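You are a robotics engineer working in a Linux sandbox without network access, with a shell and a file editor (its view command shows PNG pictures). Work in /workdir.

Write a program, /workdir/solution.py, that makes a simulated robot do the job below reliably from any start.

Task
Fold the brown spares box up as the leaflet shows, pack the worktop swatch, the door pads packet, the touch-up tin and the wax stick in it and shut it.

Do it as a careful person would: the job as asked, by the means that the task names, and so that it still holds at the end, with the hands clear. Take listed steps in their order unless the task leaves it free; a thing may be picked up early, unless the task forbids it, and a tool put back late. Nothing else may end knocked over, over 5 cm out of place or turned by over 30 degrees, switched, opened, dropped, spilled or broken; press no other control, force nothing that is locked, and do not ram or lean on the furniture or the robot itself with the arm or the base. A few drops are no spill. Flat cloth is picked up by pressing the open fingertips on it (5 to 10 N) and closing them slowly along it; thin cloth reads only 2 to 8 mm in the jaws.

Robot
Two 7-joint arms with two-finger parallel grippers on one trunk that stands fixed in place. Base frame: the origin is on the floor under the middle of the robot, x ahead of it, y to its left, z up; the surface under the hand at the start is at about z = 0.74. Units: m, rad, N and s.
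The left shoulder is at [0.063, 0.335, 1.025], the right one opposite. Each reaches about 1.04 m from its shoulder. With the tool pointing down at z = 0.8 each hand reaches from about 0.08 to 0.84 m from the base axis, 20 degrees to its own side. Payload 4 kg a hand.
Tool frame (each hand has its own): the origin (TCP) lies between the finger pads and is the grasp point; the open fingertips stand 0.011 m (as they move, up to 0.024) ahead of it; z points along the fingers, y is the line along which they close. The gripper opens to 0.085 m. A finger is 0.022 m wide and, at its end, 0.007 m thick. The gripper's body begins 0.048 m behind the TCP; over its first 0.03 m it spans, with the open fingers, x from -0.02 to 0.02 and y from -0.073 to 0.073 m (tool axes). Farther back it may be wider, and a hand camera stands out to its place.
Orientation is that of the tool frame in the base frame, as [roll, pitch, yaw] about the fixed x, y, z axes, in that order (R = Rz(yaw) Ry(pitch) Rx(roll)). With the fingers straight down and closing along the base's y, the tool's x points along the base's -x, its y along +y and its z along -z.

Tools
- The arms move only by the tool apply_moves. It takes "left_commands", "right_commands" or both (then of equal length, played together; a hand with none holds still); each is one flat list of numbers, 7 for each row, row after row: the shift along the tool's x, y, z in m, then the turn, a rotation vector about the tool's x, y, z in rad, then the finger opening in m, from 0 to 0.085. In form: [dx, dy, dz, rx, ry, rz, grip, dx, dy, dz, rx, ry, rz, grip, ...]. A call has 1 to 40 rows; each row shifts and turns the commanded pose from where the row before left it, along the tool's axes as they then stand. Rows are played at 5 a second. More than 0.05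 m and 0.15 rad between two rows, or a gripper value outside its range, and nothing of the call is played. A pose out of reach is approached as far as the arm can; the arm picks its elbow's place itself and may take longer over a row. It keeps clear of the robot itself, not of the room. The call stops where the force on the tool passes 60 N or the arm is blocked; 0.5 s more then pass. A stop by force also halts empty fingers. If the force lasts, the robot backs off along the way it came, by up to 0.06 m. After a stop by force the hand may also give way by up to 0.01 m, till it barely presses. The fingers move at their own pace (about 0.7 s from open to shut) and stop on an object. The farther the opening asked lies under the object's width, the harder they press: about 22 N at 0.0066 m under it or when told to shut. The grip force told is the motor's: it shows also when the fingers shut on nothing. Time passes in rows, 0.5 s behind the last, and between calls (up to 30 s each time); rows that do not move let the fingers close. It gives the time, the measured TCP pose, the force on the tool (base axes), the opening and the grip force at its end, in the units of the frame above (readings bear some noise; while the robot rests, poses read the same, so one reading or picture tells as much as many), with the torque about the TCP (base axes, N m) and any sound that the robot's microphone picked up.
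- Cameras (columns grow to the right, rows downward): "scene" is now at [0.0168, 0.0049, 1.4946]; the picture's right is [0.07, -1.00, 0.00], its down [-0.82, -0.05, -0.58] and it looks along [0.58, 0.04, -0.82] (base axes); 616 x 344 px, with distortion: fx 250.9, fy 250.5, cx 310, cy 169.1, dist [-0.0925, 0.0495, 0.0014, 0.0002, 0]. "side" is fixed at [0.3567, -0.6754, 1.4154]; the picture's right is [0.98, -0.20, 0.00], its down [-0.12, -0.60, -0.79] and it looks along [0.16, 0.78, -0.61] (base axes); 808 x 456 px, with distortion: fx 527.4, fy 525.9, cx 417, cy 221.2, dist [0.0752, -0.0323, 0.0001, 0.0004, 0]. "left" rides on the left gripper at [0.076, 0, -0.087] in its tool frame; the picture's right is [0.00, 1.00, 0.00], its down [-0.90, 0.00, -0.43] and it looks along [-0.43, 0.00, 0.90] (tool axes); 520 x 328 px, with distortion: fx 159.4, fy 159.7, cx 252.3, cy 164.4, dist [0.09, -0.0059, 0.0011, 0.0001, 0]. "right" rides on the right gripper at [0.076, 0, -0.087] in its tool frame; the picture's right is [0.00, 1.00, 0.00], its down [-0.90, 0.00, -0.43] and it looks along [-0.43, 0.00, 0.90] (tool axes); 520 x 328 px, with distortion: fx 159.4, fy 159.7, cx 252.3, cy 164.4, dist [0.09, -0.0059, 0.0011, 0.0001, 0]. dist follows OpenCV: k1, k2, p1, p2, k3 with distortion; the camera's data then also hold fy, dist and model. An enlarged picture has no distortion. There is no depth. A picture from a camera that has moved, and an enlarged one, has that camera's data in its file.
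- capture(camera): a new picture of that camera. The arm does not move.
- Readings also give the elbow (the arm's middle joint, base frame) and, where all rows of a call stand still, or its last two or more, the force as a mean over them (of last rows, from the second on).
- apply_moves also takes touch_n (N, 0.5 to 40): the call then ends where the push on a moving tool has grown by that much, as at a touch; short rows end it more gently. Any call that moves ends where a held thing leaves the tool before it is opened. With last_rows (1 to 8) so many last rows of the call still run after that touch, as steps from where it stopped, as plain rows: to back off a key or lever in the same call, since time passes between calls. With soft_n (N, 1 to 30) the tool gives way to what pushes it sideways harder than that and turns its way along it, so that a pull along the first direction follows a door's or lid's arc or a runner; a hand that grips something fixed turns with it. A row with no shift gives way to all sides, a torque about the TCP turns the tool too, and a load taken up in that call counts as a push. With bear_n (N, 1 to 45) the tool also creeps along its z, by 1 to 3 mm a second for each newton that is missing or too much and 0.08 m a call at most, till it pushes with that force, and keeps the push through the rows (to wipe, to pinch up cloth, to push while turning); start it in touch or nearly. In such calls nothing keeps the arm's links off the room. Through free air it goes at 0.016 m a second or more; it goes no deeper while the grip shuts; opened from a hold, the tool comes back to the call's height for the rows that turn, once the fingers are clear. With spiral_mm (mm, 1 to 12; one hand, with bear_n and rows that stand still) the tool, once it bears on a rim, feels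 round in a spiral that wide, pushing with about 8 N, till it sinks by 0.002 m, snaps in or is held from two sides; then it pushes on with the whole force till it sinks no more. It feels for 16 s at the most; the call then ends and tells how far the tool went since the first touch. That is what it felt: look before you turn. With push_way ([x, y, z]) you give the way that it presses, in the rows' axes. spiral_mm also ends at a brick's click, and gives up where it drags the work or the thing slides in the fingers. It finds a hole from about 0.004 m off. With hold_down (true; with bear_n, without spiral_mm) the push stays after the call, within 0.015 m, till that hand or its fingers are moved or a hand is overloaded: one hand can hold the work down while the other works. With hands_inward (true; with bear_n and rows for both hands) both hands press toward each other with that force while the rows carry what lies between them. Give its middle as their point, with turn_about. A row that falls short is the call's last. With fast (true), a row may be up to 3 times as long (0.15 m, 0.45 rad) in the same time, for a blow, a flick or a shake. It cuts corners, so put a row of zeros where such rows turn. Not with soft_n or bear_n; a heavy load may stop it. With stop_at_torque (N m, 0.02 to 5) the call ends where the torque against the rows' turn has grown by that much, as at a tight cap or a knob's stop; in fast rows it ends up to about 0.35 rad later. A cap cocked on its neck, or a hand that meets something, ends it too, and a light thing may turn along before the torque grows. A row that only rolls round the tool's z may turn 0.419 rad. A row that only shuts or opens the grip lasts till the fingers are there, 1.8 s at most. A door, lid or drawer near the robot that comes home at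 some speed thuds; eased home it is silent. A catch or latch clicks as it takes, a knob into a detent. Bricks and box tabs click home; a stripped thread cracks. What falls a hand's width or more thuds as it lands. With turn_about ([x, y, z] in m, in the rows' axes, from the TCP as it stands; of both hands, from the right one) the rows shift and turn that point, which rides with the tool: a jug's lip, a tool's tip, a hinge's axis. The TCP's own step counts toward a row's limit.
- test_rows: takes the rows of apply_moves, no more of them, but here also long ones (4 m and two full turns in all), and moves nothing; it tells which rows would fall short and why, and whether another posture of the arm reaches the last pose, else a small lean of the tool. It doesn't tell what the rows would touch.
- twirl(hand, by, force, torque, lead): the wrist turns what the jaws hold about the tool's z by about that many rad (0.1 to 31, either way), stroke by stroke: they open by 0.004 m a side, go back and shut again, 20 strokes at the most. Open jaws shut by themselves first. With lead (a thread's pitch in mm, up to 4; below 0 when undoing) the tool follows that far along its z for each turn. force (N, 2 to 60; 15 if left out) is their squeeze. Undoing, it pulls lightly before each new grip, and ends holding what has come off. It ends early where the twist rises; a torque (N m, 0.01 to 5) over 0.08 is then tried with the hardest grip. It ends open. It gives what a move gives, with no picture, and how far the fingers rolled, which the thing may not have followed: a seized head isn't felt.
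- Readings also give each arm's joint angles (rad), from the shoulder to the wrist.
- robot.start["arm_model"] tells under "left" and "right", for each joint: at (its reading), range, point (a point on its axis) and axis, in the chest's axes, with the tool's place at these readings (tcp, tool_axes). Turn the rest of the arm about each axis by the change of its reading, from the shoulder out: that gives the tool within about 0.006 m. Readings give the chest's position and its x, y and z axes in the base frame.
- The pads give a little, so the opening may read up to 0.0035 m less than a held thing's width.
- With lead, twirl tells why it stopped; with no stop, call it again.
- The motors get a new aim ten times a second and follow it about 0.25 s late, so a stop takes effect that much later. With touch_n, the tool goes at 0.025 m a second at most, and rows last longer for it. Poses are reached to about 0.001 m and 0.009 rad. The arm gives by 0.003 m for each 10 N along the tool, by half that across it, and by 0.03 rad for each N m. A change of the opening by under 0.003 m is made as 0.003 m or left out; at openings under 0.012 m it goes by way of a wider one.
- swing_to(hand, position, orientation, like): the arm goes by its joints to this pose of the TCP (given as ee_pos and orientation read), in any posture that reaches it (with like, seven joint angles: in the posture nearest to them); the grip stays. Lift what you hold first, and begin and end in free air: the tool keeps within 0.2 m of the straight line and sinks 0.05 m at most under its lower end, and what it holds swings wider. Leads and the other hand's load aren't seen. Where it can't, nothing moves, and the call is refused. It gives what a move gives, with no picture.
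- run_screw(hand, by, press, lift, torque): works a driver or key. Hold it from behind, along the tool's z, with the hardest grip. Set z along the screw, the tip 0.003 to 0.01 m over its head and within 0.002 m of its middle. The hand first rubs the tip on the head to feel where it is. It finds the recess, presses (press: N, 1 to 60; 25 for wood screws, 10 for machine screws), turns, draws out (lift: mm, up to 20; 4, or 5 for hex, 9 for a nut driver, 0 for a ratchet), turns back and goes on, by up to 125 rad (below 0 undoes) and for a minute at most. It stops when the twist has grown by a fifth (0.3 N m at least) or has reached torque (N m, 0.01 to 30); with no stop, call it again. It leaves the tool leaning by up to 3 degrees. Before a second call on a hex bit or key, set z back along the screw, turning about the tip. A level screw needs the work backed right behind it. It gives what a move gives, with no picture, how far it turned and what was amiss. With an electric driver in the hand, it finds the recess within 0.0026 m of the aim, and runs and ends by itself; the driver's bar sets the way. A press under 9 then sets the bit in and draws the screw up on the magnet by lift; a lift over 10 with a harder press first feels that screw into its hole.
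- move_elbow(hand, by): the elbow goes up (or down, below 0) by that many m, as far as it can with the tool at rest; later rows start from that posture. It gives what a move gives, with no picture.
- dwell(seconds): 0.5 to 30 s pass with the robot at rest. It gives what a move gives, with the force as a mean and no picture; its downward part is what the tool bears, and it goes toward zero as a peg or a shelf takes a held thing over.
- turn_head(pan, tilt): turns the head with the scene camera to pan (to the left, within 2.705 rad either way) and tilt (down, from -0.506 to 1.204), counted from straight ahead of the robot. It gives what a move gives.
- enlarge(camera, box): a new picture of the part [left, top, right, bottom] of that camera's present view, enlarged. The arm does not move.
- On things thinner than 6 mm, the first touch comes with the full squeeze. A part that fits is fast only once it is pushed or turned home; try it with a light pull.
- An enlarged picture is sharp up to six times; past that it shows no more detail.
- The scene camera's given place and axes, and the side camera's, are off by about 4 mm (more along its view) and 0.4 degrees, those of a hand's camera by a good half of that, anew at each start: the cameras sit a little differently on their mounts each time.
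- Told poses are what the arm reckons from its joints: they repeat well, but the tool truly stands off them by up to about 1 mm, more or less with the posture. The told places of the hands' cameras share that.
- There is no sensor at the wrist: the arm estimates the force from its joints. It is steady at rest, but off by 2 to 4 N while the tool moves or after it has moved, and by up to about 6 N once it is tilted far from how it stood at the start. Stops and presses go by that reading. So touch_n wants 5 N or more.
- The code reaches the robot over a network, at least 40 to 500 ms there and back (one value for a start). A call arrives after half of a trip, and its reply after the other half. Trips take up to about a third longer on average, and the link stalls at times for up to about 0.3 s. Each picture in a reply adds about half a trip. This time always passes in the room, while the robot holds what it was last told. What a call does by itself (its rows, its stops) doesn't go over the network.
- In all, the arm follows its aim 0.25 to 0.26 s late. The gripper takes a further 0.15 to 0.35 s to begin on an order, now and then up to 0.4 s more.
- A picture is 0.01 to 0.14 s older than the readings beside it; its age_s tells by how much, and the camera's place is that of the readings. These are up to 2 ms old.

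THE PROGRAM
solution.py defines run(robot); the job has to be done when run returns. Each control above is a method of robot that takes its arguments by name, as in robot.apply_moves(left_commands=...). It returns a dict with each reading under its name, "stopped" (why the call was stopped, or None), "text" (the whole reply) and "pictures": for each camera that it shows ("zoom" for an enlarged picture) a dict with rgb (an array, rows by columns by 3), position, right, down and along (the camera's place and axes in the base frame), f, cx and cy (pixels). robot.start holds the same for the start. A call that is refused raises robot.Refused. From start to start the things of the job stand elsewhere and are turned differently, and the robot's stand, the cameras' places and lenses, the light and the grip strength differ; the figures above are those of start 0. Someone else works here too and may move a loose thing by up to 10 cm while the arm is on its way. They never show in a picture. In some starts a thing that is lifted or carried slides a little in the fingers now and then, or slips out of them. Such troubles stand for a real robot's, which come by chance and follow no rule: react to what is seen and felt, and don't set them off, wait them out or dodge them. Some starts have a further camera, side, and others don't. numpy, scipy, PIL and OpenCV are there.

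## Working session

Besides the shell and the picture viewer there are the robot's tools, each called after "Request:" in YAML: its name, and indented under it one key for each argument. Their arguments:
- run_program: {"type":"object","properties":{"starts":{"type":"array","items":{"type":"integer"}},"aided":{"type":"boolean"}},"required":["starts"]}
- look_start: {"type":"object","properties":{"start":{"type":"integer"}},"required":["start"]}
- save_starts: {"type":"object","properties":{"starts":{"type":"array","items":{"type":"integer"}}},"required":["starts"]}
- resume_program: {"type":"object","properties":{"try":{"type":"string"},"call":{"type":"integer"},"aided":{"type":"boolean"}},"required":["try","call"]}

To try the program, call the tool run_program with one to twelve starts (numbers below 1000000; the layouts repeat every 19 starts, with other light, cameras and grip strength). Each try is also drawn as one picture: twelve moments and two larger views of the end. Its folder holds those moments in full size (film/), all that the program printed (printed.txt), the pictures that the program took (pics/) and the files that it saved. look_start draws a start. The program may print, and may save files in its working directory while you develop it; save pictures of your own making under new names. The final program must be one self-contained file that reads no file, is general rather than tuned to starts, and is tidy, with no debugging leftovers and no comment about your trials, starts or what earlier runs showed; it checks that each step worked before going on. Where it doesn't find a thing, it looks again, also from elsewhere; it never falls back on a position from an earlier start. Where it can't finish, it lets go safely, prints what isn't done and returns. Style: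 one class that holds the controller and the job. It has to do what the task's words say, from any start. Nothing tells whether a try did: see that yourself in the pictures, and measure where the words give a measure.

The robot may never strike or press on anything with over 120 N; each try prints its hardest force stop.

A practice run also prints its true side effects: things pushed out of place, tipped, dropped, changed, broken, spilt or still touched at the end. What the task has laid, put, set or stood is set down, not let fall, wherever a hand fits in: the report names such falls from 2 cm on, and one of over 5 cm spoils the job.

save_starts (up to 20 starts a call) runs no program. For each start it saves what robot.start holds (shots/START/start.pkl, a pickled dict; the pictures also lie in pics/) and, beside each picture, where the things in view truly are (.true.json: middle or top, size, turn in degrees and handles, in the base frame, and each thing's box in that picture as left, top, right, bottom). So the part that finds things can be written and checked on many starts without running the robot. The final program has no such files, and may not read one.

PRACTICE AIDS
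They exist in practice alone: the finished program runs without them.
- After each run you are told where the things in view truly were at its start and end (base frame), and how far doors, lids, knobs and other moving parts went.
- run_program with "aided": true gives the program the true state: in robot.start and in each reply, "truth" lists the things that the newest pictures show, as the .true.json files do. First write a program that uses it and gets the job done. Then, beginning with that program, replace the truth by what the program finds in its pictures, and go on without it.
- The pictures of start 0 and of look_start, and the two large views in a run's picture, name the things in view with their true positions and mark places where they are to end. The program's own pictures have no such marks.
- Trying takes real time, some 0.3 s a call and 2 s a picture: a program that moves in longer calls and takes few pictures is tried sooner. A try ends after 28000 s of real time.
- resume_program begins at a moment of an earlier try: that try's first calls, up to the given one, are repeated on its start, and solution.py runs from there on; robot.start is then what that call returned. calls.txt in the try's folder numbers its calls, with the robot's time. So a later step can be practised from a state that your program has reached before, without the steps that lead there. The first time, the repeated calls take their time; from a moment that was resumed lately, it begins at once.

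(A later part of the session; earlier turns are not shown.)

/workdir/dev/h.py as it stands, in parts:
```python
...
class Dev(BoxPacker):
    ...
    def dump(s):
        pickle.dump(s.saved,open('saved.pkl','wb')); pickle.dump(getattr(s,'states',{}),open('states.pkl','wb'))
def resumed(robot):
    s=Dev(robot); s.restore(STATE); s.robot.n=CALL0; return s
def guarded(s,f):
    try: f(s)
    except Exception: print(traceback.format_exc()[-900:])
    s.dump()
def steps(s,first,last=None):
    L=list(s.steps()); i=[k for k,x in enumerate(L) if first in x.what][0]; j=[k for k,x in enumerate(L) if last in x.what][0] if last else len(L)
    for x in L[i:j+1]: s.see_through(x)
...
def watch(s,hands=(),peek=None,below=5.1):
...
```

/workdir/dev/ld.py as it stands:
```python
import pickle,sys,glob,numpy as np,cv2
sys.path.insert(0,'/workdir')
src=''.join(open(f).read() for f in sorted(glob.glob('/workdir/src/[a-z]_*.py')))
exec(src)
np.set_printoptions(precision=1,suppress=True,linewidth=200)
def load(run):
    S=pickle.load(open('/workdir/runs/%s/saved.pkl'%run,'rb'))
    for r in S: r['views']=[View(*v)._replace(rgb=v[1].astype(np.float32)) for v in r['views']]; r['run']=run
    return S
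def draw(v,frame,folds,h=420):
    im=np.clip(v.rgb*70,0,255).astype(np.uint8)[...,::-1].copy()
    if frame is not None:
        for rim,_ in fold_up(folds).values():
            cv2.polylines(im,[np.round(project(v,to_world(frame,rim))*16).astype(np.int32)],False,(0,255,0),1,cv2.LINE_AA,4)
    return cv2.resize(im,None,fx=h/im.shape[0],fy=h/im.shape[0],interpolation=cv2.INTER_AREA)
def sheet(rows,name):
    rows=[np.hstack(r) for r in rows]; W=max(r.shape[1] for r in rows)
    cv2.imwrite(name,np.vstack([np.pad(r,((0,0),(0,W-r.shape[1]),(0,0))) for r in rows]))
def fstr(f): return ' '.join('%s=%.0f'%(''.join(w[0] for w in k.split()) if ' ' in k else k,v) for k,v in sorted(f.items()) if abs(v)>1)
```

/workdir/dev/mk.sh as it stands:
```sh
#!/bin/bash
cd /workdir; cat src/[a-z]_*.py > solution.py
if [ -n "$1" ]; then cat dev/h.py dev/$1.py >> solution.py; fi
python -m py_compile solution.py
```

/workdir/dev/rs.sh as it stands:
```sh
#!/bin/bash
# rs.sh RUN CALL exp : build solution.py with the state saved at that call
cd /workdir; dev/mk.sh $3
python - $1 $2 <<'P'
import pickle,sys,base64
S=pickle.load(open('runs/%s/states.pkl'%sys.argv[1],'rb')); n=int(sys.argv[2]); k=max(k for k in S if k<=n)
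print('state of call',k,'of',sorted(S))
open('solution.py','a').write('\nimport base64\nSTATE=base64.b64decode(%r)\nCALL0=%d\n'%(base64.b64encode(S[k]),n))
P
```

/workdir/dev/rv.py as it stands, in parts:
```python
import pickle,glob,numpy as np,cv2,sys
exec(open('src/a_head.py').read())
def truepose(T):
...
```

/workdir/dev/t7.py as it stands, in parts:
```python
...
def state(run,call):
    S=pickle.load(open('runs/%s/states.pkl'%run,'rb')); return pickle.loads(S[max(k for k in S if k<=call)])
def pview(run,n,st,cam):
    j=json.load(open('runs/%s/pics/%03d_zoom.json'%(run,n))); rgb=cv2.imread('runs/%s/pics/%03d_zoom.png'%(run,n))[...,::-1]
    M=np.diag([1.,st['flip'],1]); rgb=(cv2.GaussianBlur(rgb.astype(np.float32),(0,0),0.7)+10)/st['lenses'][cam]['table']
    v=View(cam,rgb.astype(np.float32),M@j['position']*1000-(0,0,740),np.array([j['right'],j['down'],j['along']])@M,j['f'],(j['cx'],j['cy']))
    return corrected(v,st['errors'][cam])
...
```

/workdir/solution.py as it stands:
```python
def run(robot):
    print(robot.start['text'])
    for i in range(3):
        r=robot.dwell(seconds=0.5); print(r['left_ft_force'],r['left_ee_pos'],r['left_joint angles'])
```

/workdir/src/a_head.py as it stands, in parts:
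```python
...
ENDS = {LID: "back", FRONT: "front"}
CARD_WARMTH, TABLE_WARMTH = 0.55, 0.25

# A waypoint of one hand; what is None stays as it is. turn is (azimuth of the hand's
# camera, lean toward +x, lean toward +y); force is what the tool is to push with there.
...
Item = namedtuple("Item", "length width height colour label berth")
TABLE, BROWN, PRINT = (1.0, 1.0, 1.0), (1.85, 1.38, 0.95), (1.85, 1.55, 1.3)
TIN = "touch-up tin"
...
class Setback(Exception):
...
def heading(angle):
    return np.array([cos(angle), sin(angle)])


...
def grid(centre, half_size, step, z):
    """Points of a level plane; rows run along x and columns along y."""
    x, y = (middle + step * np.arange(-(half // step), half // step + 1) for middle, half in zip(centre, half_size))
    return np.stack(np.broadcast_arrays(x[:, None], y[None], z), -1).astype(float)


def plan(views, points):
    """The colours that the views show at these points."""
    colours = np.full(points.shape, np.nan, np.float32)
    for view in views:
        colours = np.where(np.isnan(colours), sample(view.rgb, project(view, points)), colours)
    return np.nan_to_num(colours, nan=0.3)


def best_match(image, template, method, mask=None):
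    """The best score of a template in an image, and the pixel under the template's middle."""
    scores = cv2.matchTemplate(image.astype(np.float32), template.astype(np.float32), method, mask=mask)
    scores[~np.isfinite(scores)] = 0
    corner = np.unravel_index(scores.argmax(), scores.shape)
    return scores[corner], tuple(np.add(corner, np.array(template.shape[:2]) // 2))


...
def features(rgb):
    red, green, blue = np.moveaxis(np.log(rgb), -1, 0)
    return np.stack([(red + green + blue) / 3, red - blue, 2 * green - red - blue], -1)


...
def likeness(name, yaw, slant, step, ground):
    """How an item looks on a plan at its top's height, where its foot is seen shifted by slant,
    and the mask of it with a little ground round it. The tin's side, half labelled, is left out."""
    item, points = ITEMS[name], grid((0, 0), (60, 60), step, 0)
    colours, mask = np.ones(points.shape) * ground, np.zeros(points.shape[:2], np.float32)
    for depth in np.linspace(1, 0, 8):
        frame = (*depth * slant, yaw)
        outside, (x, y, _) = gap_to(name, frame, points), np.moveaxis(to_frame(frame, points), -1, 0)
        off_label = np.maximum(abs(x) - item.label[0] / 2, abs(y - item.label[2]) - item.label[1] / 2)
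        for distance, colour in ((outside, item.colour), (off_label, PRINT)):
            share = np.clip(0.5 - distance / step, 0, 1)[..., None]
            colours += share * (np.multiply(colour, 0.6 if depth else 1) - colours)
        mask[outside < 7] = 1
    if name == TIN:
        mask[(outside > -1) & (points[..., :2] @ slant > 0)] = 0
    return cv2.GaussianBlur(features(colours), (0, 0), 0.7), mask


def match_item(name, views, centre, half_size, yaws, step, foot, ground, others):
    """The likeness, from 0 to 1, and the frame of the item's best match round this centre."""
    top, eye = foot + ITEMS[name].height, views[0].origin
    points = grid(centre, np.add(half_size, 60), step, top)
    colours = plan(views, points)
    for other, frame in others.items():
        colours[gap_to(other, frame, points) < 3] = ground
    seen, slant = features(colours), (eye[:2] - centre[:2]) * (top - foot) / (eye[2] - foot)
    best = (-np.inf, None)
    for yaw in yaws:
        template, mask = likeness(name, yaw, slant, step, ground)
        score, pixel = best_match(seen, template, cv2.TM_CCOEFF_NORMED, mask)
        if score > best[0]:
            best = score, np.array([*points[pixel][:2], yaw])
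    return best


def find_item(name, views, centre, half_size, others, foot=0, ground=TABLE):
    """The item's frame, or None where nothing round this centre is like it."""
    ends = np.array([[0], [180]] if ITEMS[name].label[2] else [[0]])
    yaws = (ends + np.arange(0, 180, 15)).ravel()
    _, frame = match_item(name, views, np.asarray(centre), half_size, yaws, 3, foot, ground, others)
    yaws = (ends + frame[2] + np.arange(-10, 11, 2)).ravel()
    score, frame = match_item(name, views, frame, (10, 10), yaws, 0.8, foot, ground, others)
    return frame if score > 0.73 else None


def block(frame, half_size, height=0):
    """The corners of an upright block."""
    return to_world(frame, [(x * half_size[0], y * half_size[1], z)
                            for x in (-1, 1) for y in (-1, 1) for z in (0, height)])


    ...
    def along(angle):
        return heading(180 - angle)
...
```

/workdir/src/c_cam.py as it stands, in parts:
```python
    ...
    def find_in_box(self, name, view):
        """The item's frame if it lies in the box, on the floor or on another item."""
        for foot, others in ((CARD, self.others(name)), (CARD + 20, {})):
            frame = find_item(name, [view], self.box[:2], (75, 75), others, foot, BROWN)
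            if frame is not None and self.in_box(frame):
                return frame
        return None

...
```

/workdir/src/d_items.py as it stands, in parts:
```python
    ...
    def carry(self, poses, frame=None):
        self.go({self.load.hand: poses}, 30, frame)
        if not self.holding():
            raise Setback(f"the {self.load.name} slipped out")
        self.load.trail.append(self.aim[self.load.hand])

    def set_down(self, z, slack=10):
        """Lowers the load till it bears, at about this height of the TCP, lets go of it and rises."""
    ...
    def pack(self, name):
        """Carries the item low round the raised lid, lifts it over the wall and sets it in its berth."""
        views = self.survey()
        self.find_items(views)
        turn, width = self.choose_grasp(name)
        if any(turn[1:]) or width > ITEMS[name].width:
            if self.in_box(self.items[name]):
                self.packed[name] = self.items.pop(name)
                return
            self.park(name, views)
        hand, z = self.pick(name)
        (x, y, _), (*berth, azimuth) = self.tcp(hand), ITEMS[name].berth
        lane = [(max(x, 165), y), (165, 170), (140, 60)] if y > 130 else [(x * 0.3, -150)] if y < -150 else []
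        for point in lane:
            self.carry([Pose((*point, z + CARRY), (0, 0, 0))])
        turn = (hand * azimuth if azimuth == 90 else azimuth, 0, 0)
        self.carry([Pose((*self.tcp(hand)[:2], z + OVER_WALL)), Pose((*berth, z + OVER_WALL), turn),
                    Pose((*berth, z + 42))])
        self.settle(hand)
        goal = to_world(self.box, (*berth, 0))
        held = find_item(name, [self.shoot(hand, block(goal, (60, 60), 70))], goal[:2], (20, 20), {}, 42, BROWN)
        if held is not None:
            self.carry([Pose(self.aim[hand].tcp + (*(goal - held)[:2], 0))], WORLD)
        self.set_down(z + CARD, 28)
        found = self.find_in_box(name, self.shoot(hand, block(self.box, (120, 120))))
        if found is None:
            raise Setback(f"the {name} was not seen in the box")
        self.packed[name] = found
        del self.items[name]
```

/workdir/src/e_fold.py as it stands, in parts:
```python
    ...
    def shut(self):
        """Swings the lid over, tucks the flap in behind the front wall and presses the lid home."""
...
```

View /workdir/dev/v.png

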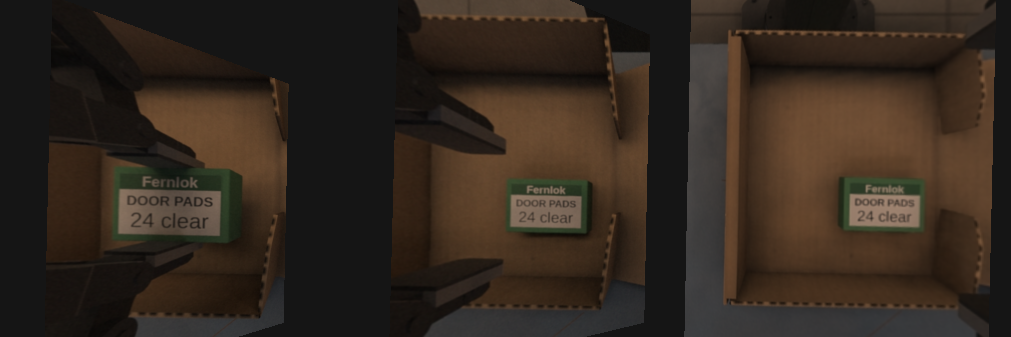

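```bash
cd /workdir && cat > dev/t8.py <<'E'
__name__='x'
exec(open('dev/t7.py').read())
run='058_start1900'; st=state(run,321)
V={n:pview(run,n,st,c) for n,c in ((387,'left'),(393,'left'),(409,'right'))}
def mi(name, views, centre, half_size, yaws, step, foot, ground, others,blur):
    top, eye = foot + ITEMS[name].height, views[0].origin
    points = grid(centre, np.add(half_size, 60), step, top)
    colours = plan(views, points)
    seen, slant = cv2.GaussianBlur(features(colours),(0,0),blur/step), (eye[:2] - centre[:2]) * (top - foot) / (eye[2] - foot)
    best = (-np.inf, None)
    for yaw in yaws:
        template, mask = likeness(name, yaw, slant, step, ground)
        template=cv2.GaussianBlur(template,(0,0),blur/step)
        score, pixel = best_match(seen, template, cv2.TM_CCOEFF_NORMED, mask)
        if score > best[0]:
            best = score, np.array([*points[pixel][:2], yaw])
    return best
for g in (BROWN,(1.3,.92,.62),(1.0,.7,.5)):
  for blur in (0.3,1.5,2.5):
    print(g,blur,*['%.2f %s'%mi('door pads packet',[v],np.array([491.,-29]),(10,10),np.arange(260,281,2),.8,42 if n==387 else 3,g,{},blur) for n,v in V.items()])
E
python dev/t8.py
```

```text
(1.85, 1.38, 0.95) 0.3 0.51 [490.2 -29.  266. ] 0.68 [491.8 -29.8 268. ] 0.70 [490.2 -28.2 268. ]
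(1.85, 1.38, 0.95) 1.5 0.56 [490.2 -29.  266. ] 0.72 [491.8 -30.6 268. ] 0.74 [490.2 -28.2 268. ]
(1.85, 1.38, 0.95) 2.5 0.57 [490.2 -29.  264. ] 0.73 [491.  -30.6 268. ] 0.76 [490.2 -28.2 270. ]
(1.3, 0.92, 0.62) 0.3 0.61 [490.2 -29.  266. ] 0.77 [491.  -29.8 268. ] 0.81 [490.2 -28.2 268. ]
(1.3, 0.92, 0.62) 1.5 0.68 [490.2 -29.8 268. ] 0.82 [491.  -30.6 268. ] 0.87 [490.2 -27.4 268. ]
(1.3, 0.92, 0.62) 2.5 0.70 [491.  -30.6 268. ] 0.84 [491.  -30.6 268. ] 0.89 [490.2 -27.4 268. ]
(1.0, 0.7, 0.5) 0.3 0.63 [490.2 -29.8 268. ] 0.77 [491.  -29.8 268. ] 0.83 [490.2 -27.4 268. ]
(1.0, 0.7, 0.5) 1.5 0.71 [490.2 -30.6 268. ] 0.82 [491.  -30.6 270. ] 0.88 [490.2 -27.4 268. ]
(1.0, 0.7, 0.5) 2.5 0.73 [491.  -31.4 268. ] 0.84 [491.  -31.4 270. ] 0.90 [490.2 -27.4 268. ]
```

```bash
cd /workdir && python - <<'E'
import re
p='src/a_head.py'; s=open(p).read()
s=s.replace("TABLE, BROWN, PRINT = (1.0, 1.0, 1.0), (1.85, 1.38, 0.95), (1.85, 1.55, 1.3)","TABLE, BROWN, PRINT = (1.0, 1.0, 1.0), (1.2, 0.85, 0.58), (1.85, 1.55, 1.3)")
s=s.replace("    return cv2.GaussianBlur(features(colours), (0, 0), 0.7), mask","    return cv2.GaussianBlur(features(colours), (0, 0), np.hypot(0.7, BLUR / step)), mask")
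s=s.replace("    seen, slant = features(colours), (eye[:2] - centre[:2]) * (top - foot) / (eye[2] - foot)\n",
"    seen = cv2.GaussianBlur(features(colours), (0, 0), BLUR / step)\n    slant = (eye[:2] - centre[:2]) * (top - foot) / (eye[2] - foot)\n")
s=s.replace("CARD_WARMTH, TABLE_WARMTH = 0.55, 0.25\n","CARD_WARMTH, TABLE_WARMTH = 0.55, 0.25\nBLUR = 1.5  # hides the print on the labels\n")
s=s.replace("def find_item(name, views, centre, half_size, others, foot=0, ground=TABLE):","def find_item(name, views, centre, half_size, others, foot=0, ground=TABLE, least=0.73):")
s=s.replace("return frame if score > 0.73 else None","return frame if score > least else None")
open(p,'w').write(s)
p='src/d_items.py'; s=open(p).read()
s=s.replace("goal[:2], (20, 20), {}, 42, BROWN)","goal[:2], (20, 20), {}, 42, BROWN, 0.5)")
open(p,'w').write(s)
p='src/c_cam.py'; s=open(p).read()
s=s.replace("others, foot, BROWN)","others, foot, BROWN, 0.6)")
open(p,'w').write(s)
p='dev/h.py'; s=open(p).read()
s+='''_mi=match_item
FINE=[]
def match_item(*a):
    r=_mi(*a)
    if a[5]<1:
        FINE.append(dict(name=a[0],views=[tuple(w._replace(rgb=w.rgb.astype(np.float16))) for w in a[1]] if len(a[1])==1 else None,foot=a[6],ground=a[7],others=dict(a[8]),r=r))
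        if len(a[1])==1 or r[0]<0.8: print('      match',a[0][:5],a[1][0].camera,'foot',a[6],'%.2f'%r[0],r[1])
    return r
'''
s=s.replace("pickle.dump(s.saved,open('saved.pkl','wb'));","pickle.dump(s.saved,open('saved.pkl','wb')); pickle.dump(FINE,open('fine.pkl','wb'));")
open(p,'w').write(s)
E
cat > dev/x8.py <<'E'
def job(s):
    steps(s,'pack the door','pack the wax')
def run(robot): guarded(resumed(robot),job)
E
dev/rs.sh 058_start1900 321 x8
```

```text
state of call 321 of [60, 69, 78, 96, 119, 143, 155, 167, 179, 191, 227, 250, 260, 283, 305, 321, 354, 390, 426, 462]
```

Request:
resume_program:
  try: "runs/058_start1900"
  call: 321
  aided: true

```text
start 1900: the program ran to its end; ended at 883 s after 141 calls; force stops 0; side effects: none; picture: runs/062_start1900/film.png
truly, at the start (base frame, m): brown spares box middle [0.621, -0.084, 0.741], turned 4.0 degrees; worktop swatch middle [0.398, 0.33, 0.75], turned 101.0 degrees; brown spares box inside top [0.62, -0.082, 0.743], turned 4.0 degrees; door pads packet middle [0.408, -0.028, 0.75], turned -81.0 degrees; touch-up tin middle [0.495, 0.364, 0.753], turned -145.0 degrees; wax stick middle [0.777, 0.34, 0.749], turned -5.0 degrees; brown spares box left side middle [0.502, -0.092, 0.741], turned to 0.0 degrees (shut 90.0, open 0.0); brown spares box left back ear middle [0.494, 0.021, 0.741], turned to 0.0 degrees (shut 90.0, open 0.0); brown spares box left front ear middle [0.509, -0.204, 0.741], turned to -0.0 degrees (shut 90.0, open 0.0); brown spares box lid flap middle [0.598, 0.243, 0.741], turned to 0.0 degrees (shut 90.0, open 0.0); brown spares box left lid wing middle [0.497, 0.135, 0.741], turned to 0.0 degrees (shut 90.0, open 0.0); brown spares box back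 wall middle [0.613, 0.03, 0.741], turned to -0.0 degrees (shut 90.0, open 0.0); brown spares box front wall middle [0.628, -0.198, 0.741], turned to -0.0 degrees (shut 90.0, open 0.0); brown spares box wall top middle [0.63, -0.228, 0.741], turned to -0.0 degrees (shut 90.0, open 0.0); brown spares box lid middle [0.605, 0.139, 0.741], turned to 0.0 degrees (shut 90.0, open 0.0); brown spares box inner wall middle [0.632, -0.259, 0.741], turned to -0.0 degrees (shut 90.0, open 0.0)
truly, at the end (base frame, m): brown spares box middle [0.462, -0.061, 0.741], turned -1.0 degrees; worktop swatch middle [0.434, -0.09, 0.753], turned 89.0 degrees; brown spares box inside top [0.462, -0.06, 0.743], turned -1.0 degrees; door pads packet middle [0.489, -0.024, 0.753], turned 88.0 degrees; touch-up tin middle [0.429, -0.024, 0.756], turned -176.0 degrees; wax stick middle [0.494, -0.091, 0.752], turned -1.0 degrees; brown spares box lid flap middle [0.467, 0.222, 0.866], turned to 51.9 degrees (shut 90.0, open 0.0); brown spares box left lid wing middle [0.381, 0.141, 0.826], turned to 95.3 degrees (shut 90.0, open 0.0); brown spares box lid middle [0.466, 0.146, 0.805], turned to -0.5 degrees (shut 90.0, open 0.0); brown spares box wall top middle [0.461, -0.145, 0.797], turned to 88.2 degrees (shut 90.0, open 0.0); brown spares box right lid wing middle [0.55, 0.138, 0.826], turned to 97.7 degrees (shut 90.0, open 0.0); brown spares box front wall middle [0.461, -0.148, 0.769], turned to 89.5 degrees (shut 90.0, open 0.0); brown spares box left front ear middle [0.398, -0.144, 0.769], turned to 89.6 degrees (shut 90.0, open 0.0); brown spares box inner wall middle [0.461, -0.141, 0.77], turned to 91.1 degrees (shut 90.0, open 0.0); brown spares box right front ear middle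 [0.523, -0.146, 0.769], turned to 89.6 degrees (shut 90.0, open 0.0); brown spares box left side middle [0.37, -0.06, 0.769], turned to 89.0 degrees (shut 90.0, open 0.0)
truly, parts that move: brown spares box left side turns from 90 (shut) to 0 (open) degrees: 0 at the start, -0.1 to 149.3 on the way, 89 at the end; brown spares box left back ear turns from 90 (shut) to 0 (open) degrees: 0 at the start, -37.8 to 159.7 on the way, 83.1 at the end; brown spares box left front ear turns from 90 (shut) to 0 (open) degrees: -0 at the start, -37.8 to 158.9 on the way, 89.6 at the end; brown spares box lid flap turns from 90 (shut) to 0 (open) degrees: 0 at the start, 0 to 93.4 on the way, 51.9 at the end; brown spares box left lid wing turns from 90 (shut) to 0 (open) degrees: 0 at the start, 0 to 165.6 on the way, 95.3 at the end; brown spares box back wall turns from 90 (shut) to 0 (open) degrees: -0 at the start, -0.1 to 71.3 on the way, 28.1 at the end; brown spares box front wall turns from 90 (shut) to 0 (open) degrees: -0 at the start, -0 to 91 on the way, 89.5 at the end; brown spares box wall top turns from 90 (shut) to 0 (open) degrees: -0 at the start, -0 to 89.7 on the way, 88.2 at the end
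#321 t662 == pack the door pads packet
#326 t666 items door [591.2 400.6  98. ][ 1.2 -0.4] touc [496. 363.  34.][ 1. -1.] work [409.8 411.  101. ][-0.2 -1. ] wax  [778.  339.8  -6. ][ 1.  -0.2]
      match door  left foot 0 0.84 [591.2 402.   99. ]
      match door  left foot 42 0.69 [490.9 -30.8 268. ]
      match door  left foot 3.0 0.83 [489.8 -26.7 268. ]
#346 t707   packed at [27.7 36.1] 268
#352 t715 box [462.4 -62.2  -1.2] err [ 0.4 -1.2 -0.2] 
#352 t715 == pack the touch-up tin
#357 t722 items touc [496. 363.  34.][ 1. -1.] work [409.8 411.  101. ][-0.2 -1. ] wax  [777.2 339.8  -6. ][ 0.2 -0.2]
      match touch left foot 0 0.86 [495.2 363.   34. ]
      match touch left foot 42 0.71 [427.8 -22.7   7. ]
      match touch left foot 3.0 0.79 [430.2 -24.    4. ]
#377 t758   packed at [-33.   37.5] 4
#383 t764 box [461.5 -62.   -1.5] err [-0.5 -1.  -0.5] 
#383 t764 == pack the worktop swatch
#388 t771 items work [409.8 411.  101. ][-0.2 -1. ] wax  [777.2 339.8  -6. ][ 0.2 -0.2]
      match workt left foot 0 0.91 [409.8 410.2 101. ]
      match workt left foot 42 0.78 [432.8 -88.1  92. ]
      match workt left foot 3.0 0.90 [433.7 -90.4  90. ]
#408 t807   packed at [-27.1 -29.1] 90
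#414 t814 box [461.7 -62.   -1.4] err [-0.3 -1.  -0.4] 
#414 t814 == pack the wax stick
#419 t820 items wax  [777.2 339.8  -6. ][ 0.2 -0.2]
      match wax s left foot 0 0.86 [775.8 339.8  -4. ]
      match wax s left foot 0 0.87 [765.6 375.2  -4. ]
      match wax s left foot 0 0.87 [764.8 375.2  -2. ]
      match wax s left foot 42 0.64 [504.1 -93.6   0. ]
   !451 stopped in row 4 (left hand): the force on the tool changed by as much as was asked; the commanded pose now lies on the row's line, as far along as the tool got
      match wax s left foot 3.0 0.85 [493.9 -91.2  -2. ]
#456 t875   packed at [ 32.9 -28.4] -2
#462 t881 box [461.6 -62.   -1.4] err [-0.4 -1.  -0.4]
```

```bash
cd /workdir
ls runs/062_start1900 runs/062_start1900/pics | head -80; sed -n 440,462p runs/062_start1900/calls.txt | cut -c1-160
```

```text
runs/062_start1900:
calls.txt
film
film.png
fine.pkl
pics
printed.txt
saved.pkl
solution.py
states.pkl

runs/062_start1900/pics:
368_zoom.json
368_zoom.png
372_zoom.json
372_zoom.png
373_zoom.json
373_zoom.png
378_zoom.json
378_zoom.png
388_zoom.json
388_zoom.png
395_zoom.json
395_zoom.png
399_zoom.json
399_zoom.png
400_zoom.json
400_zoom.png
401_zoom.json
401_zoom.png
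405_zoom.json
405_zoom.png
406_zoom.json
406_zoom.png
410_zoom.json
410_zoom.png
421_zoom.json
421_zoom.png
427_zoom.json
427_zoom.png
431_zoom.json
431_zoom.png
432_zoom.json
432_zoom.png
433_zoom.json
433_zoom.png
437_zoom.json
437_zoom.png
438_zoom.json
438_zoom.png
442_zoom.json
442_zoom.png
453_zoom.json
453_zoom.png
459_zoom.json
459_zoom.png
463_zoom.json
463_zoom.png
464_zoom.json
464_zoom.png
465_zoom.json
465_zoom.png
469_zoom.json
469_zoom.png
470_zoom.json
470_zoom.png
475_zoom.json
475_zoom.png
488_zoom.json
488_zoom.png
491_zoom.json
491_zoom.png
501_zoom.json
501_zoom.png
509_zoom.json
509_zoom.png
513_zoom.json
513_zoom.png
514_zoom.json
514_zoom.png
440 853.0 s apply_moves
441 855.1 s apply_moves
442 856.7 s apply_moves
443 857.8 s apply_moves
444 859.0 s apply_moves
445 861.9 s apply_moves
446 863.4 s apply_moves
447 865.9 s apply_moves
448 866.8 s apply_moves
449 867.0 s enlarge
450 868.4 s apply_moves
451 870.8 s apply_moves
452 871.7 s apply_moves
453 873.0 s apply_moves
454 873.9 s apply_moves
455 875.2 s apply_moves
456 875.5 s enlarge
457 876.9 s apply_moves
458 878.1 s apply_moves
459 881.3 s apply_moves
460 881.5 s enlarge
461 881.9 s enlarge
462 882.2 s enlarge
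```

View /workdir/runs/062_start1900/film.png

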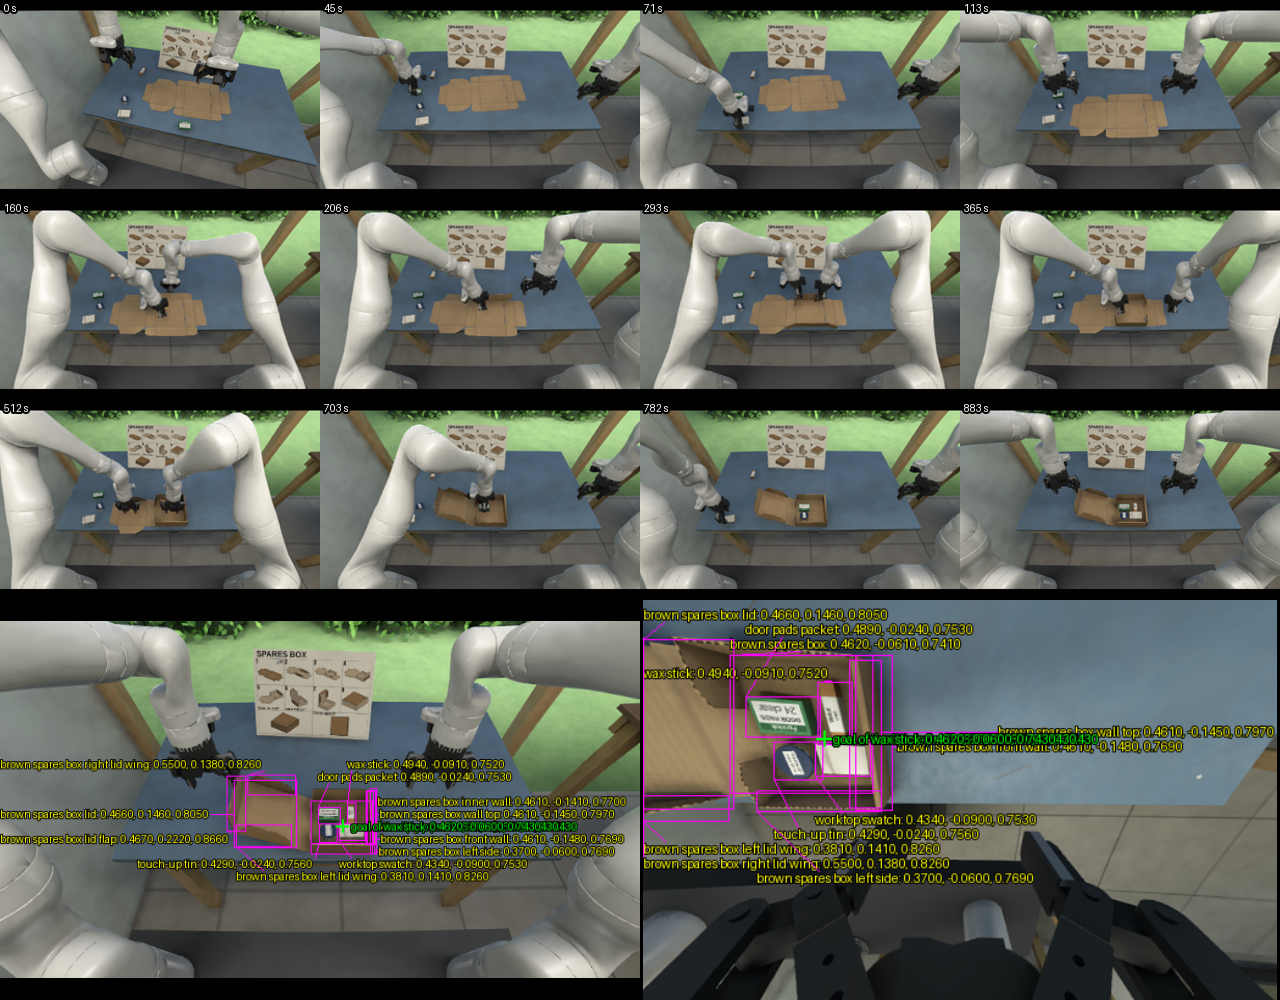

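```bash
cd /workdir && cat > dev/t9.py <<'E'
exec(open('dev/ld.py').read())
F=pickle.load(open('runs/%s/fine.pkl'%sys.argv[1],'rb')); row=[];row2=[]
for f in F:
    if f['foot']==42:
        v=View(*f['views'][0]); v=v._replace(rgb=v.rgb.astype(np.float32)); it=ITEMS[f['name']]; fr=f['r'][1]
        P=plan([v],grid(fr[:2],(80,80),0.5,42+it.height)); im=np.clip(P*90,0,255).astype(np.uint8)[...,::-1].copy()
        c=block(fr,(it.length/2,it.width/2))[[0,2,6,4],:2]-fr[:2]
        cv2.polylines(im,[np.round(c[:,::-1]*2+160).astype(np.int32)],True,(0,255,0),1); row.append(im)
        row2.append(cv2.resize(np.clip(v.rgb*90,0,255).astype(np.uint8)[...,::-1],(321,202)))
sheet([row,row2],'dev/v.png')
E
python dev/t9.py 062_start1900; cat > dev/x9.py <<'E'
def job(s):
    watch(s,below=20.1)
    steps(s,'shut')
def run(robot): guarded(resumed(robot),job)
E
dev/rs.sh 062_start1900 462 x9
```

```text
state of call 462 of [352, 383, 414, 462]
```

View /workdir/dev/v.png

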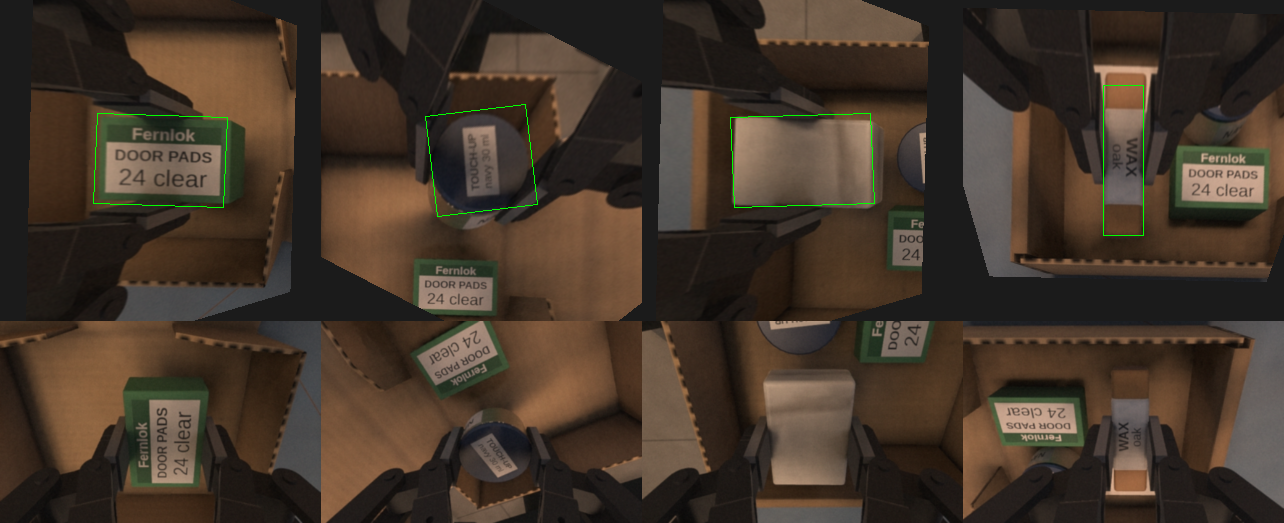

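Request:
resume_program:
  try: "runs/062_start1900"
  call: 462
  aided: true

```text
start 1900: the program ran to its end; ended at 943 s after 23 calls; force stops 0; side effects: none; picture: runs/063_start1900/film.png
truly, at the start (base frame, m): brown spares box middle [0.621, -0.084, 0.741], turned 4.0 degrees; worktop swatch middle [0.398, 0.33, 0.75], turned 101.0 degrees; brown spares box inside top [0.62, -0.082, 0.743], turned 4.0 degrees; door pads packet middle [0.408, -0.028, 0.75], turned -81.0 degrees; touch-up tin middle [0.495, 0.364, 0.753], turned -145.0 degrees; wax stick middle [0.777, 0.34, 0.749], turned -5.0 degrees; brown spares box left side middle [0.502, -0.092, 0.741], turned to 0.0 degrees (shut 90.0, open 0.0); brown spares box left back ear middle [0.494, 0.021, 0.741], turned to 0.0 degrees (shut 90.0, open 0.0); brown spares box left front ear middle [0.509, -0.204, 0.741], turned to -0.0 degrees (shut 90.0, open 0.0); brown spares box lid flap middle [0.598, 0.243, 0.741], turned to 0.0 degrees (shut 90.0, open 0.0); brown spares box left lid wing middle [0.497, 0.135, 0.741], turned to 0.0 degrees (shut 90.0, open 0.0); brown spares box back wall middle [0.613, 0.03, 0.741], turned to -0.0 degrees (shut 90.0, open 0.0); brown spares box front wall middle [0.628, -0.198, 0.741], turned to -0.0 degrees (shut 90.0, open 0.0); brown spares box wall top middle [0.63, -0.228, 0.741], turned to -0.0 degrees (shut 90.0, open 0.0); brown spares box lid middle [0.605, 0.139, 0.741], turned to 0.0 degrees (shut 90.0, open 0.0); brown spares box inner wall middle [0.632, -0.259, 0.741], turned to -0.0 degrees (shut 90.0, open 0.0)
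truly, at the end (base frame, m): brown spares box middle [0.462, -0.063, 0.741], turned -1.0 degrees; worktop swatch middle [0.433, -0.091, 0.753], turned 88.0 degrees; brown spares box inside top [0.462, -0.061, 0.743], turned -1.0 degrees; door pads packet middle [0.489, -0.026, 0.753], turned 88.0 degrees; touch-up tin middle [0.429, -0.025, 0.756], turned -176.0 degrees; wax stick middle [0.494, -0.092, 0.752], turned -1.0 degrees; brown spares box wall top middle [0.461, -0.146, 0.797], turned to 88.1 degrees (shut 90.0, open 0.0); brown spares box front wall middle [0.461, -0.15, 0.769], turned to 89.5 degrees (shut 90.0, open 0.0); brown spares box inner wall middle [0.461, -0.142, 0.77], turned to 91.1 degrees (shut 90.0, open 0.0); brown spares box left front ear middle [0.398, -0.145, 0.769], turned to 89.6 degrees (shut 90.0, open 0.0); brown spares box lid flap middle [0.461, -0.139, 0.767], turned to 87.9 degrees (shut 90.0, open 0.0); brown spares box lid middle [0.462, -0.058, 0.793], turned to 92.3 degrees (shut 90.0, open 0.0); brown spares box left lid wing middle [0.377, -0.059, 0.772], turned to 95.2 degrees (shut 90.0, open 0.0); brown spares box left side middle [0.371, -0.061, 0.769], turned to 89.5 degrees (shut 90.0, open 0.0); brown spares box right lid wing middle [0.546, -0.062, 0.772], turned to 97.6 degrees (shut 90.0, open 0.0); brown spares box right side middle [0.554, -0.065, 0.769], turned to 89.5 degrees (shut 90.0, open 0.0)
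truly, parts that move: brown spares box left side turns from 90 (shut) to 0 (open) degrees: 0 at the start, 0 to 89.5 on the way, 89.5 at the end; brown spares box left back ear turns from 90 (shut) to 0 (open) degrees: 0 at the start, 0 to 90.1 on the way, 89.6 at the end; brown spares box left front ear turns from 90 (shut) to 0 (open) degrees: -0 at the start, -0 to 89.6 on the way, 89.6 at the end; brown spares box lid flap turns from 90 (shut) to 0 (open) degrees: 0 at the start, 0 to 102.4 on the way, 87.9 at the end; brown spares box left lid wing turns from 90 (shut) to 0 (open) degrees: 0 at the start, 0 to 95.3 on the way, 95.2 at the end; brown spares box back wall turns from 90 (shut) to 0 (open) degrees: -0 at the start, -0 to 90.5 on the way, 90 at the end; brown spares box front wall turns from 90 (shut) to 0 (open) degrees: -0 at the start, -0 to 89.5 on the way, 89.5 at the end; brown spares box wall top turns from 90 (shut) to 0 (open) degrees: -0 at the start, -0 to 88.2 on the way, 88.1 at the end
#462 t882 == shut the lid
#465 t891 go |F [ -0.  -88.9  83.2] e[ 3.8  1.1 10.5] F[ -4.7  -1.3 -17.4] w0
#466 t898 go |L [ -0.9 287.9  82.4] e[-1.1  1.4 -0.6] F[ 3.  -1.1  1.7] w0
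#467 t903 go |L [ -0.8 111.9  92.4] e[-0.8  2.1 -0.5] F[ 1.4 -1.1  0.2] w0
#468 t906 go |L [-0.5 98.2 79.1] e[ 4.1  0.7 12.8] F[  1.7  -2.2 -21.4] w0
#469 t910 go |F [   0.1 -164.7  131. ] e[0.1 0.  1. ] F[-0.  -2.1  1.2] w0
#471 t913 go |F [  -0.4 -106.   141.4] e[-0.4  0.3  1.4] F[-0.8 -1.2  1.2] w0
#473 t920 go |F [  0.2 -97.   79.2] e[ 0.3 -1.2  4.7] F[  0.8   3.4 -10.5] w0
#475 t925 go |F [   0.8 -114.6  153.4] e[ 0.8 -0.4 -0.2] F[-0.8 -2.1  1.1] w0
#476 t931 go |F [ -0.6 -50.4  80.4] e[-0.1 -0.1 -0. ] F[ 0.7 -0.8 -3.6] w0
#477 t932 go |F [ -1.4 -51.   76.4] e[1.3 0.6 2.5] F[-0.8 -1.2 -6.8] w0 |L [-0.2 83.6 81.4] e[ 3.5  1.5 11. ] F[  2.5  -6.1 -20.8] w0
#478 t934 go |L [  0.2 105.5 113.5] e[ 0.2  1.3 -0.1] F[ 1.  -0.2  0.9] w0
#479 t936 go |F [  0.9 -50.5 113.2] e[ 0.9 -0.5 -0.8] F[ 0.5 -1.  -1.3] w0
#480 t937 go |L [  0.2 106.4 113. ] e[-0.1  1.  -0.1] F[1.4 0.1 0.1] w0 |F [  1.  -50.  112.4] e[ 0.1  0.4 -0.8] F[-0.5 -1.  -0.5] w0
#485 t942 box [461.7 -63.9  -1.2] err [-0.3 -0.9 -0.2] back=90/90 lid=88/92 flap=72/88
```

```bash
cd /workdir && python - <<'E'
p='src/d_items.py'; s=open(p).read()
old=s[s.index("        if held is not None:\n"):s.index("        self.set_down(z + CARD, 28)")]
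new='''        along = np.array([*heading(self.aim[hand].turn[0]), 0])
        slid = 0 if held is None else (held - goal)[:2] @ along[:2]
        if abs(slid) > 3:
            self.carry([Pose(self.aim[hand].tcp - along * (slid - np.copysign(2.5, slid)))], WORLD)
'''
s=s.replace(old,new); open(p,'w').write(s)
E
cat > dev/s.sh <<'E'
#!/bin/bash
# s.sh RUN : only the troubles
for r in runs/$1*; do echo "== $r"; grep -v -e 'match' -e ' == ' -e 'packed at' $r/printed.txt | grep -e '!' -e Trying -e Stopped -e Error -e 'The box' -e 'back=9' | cut -c1-${2:-170}; grep ' == ' $r/printed.txt | wc -l; done
E
chmod +x dev/s.sh; dev/mk.sh full
```

```text
(no output)
```

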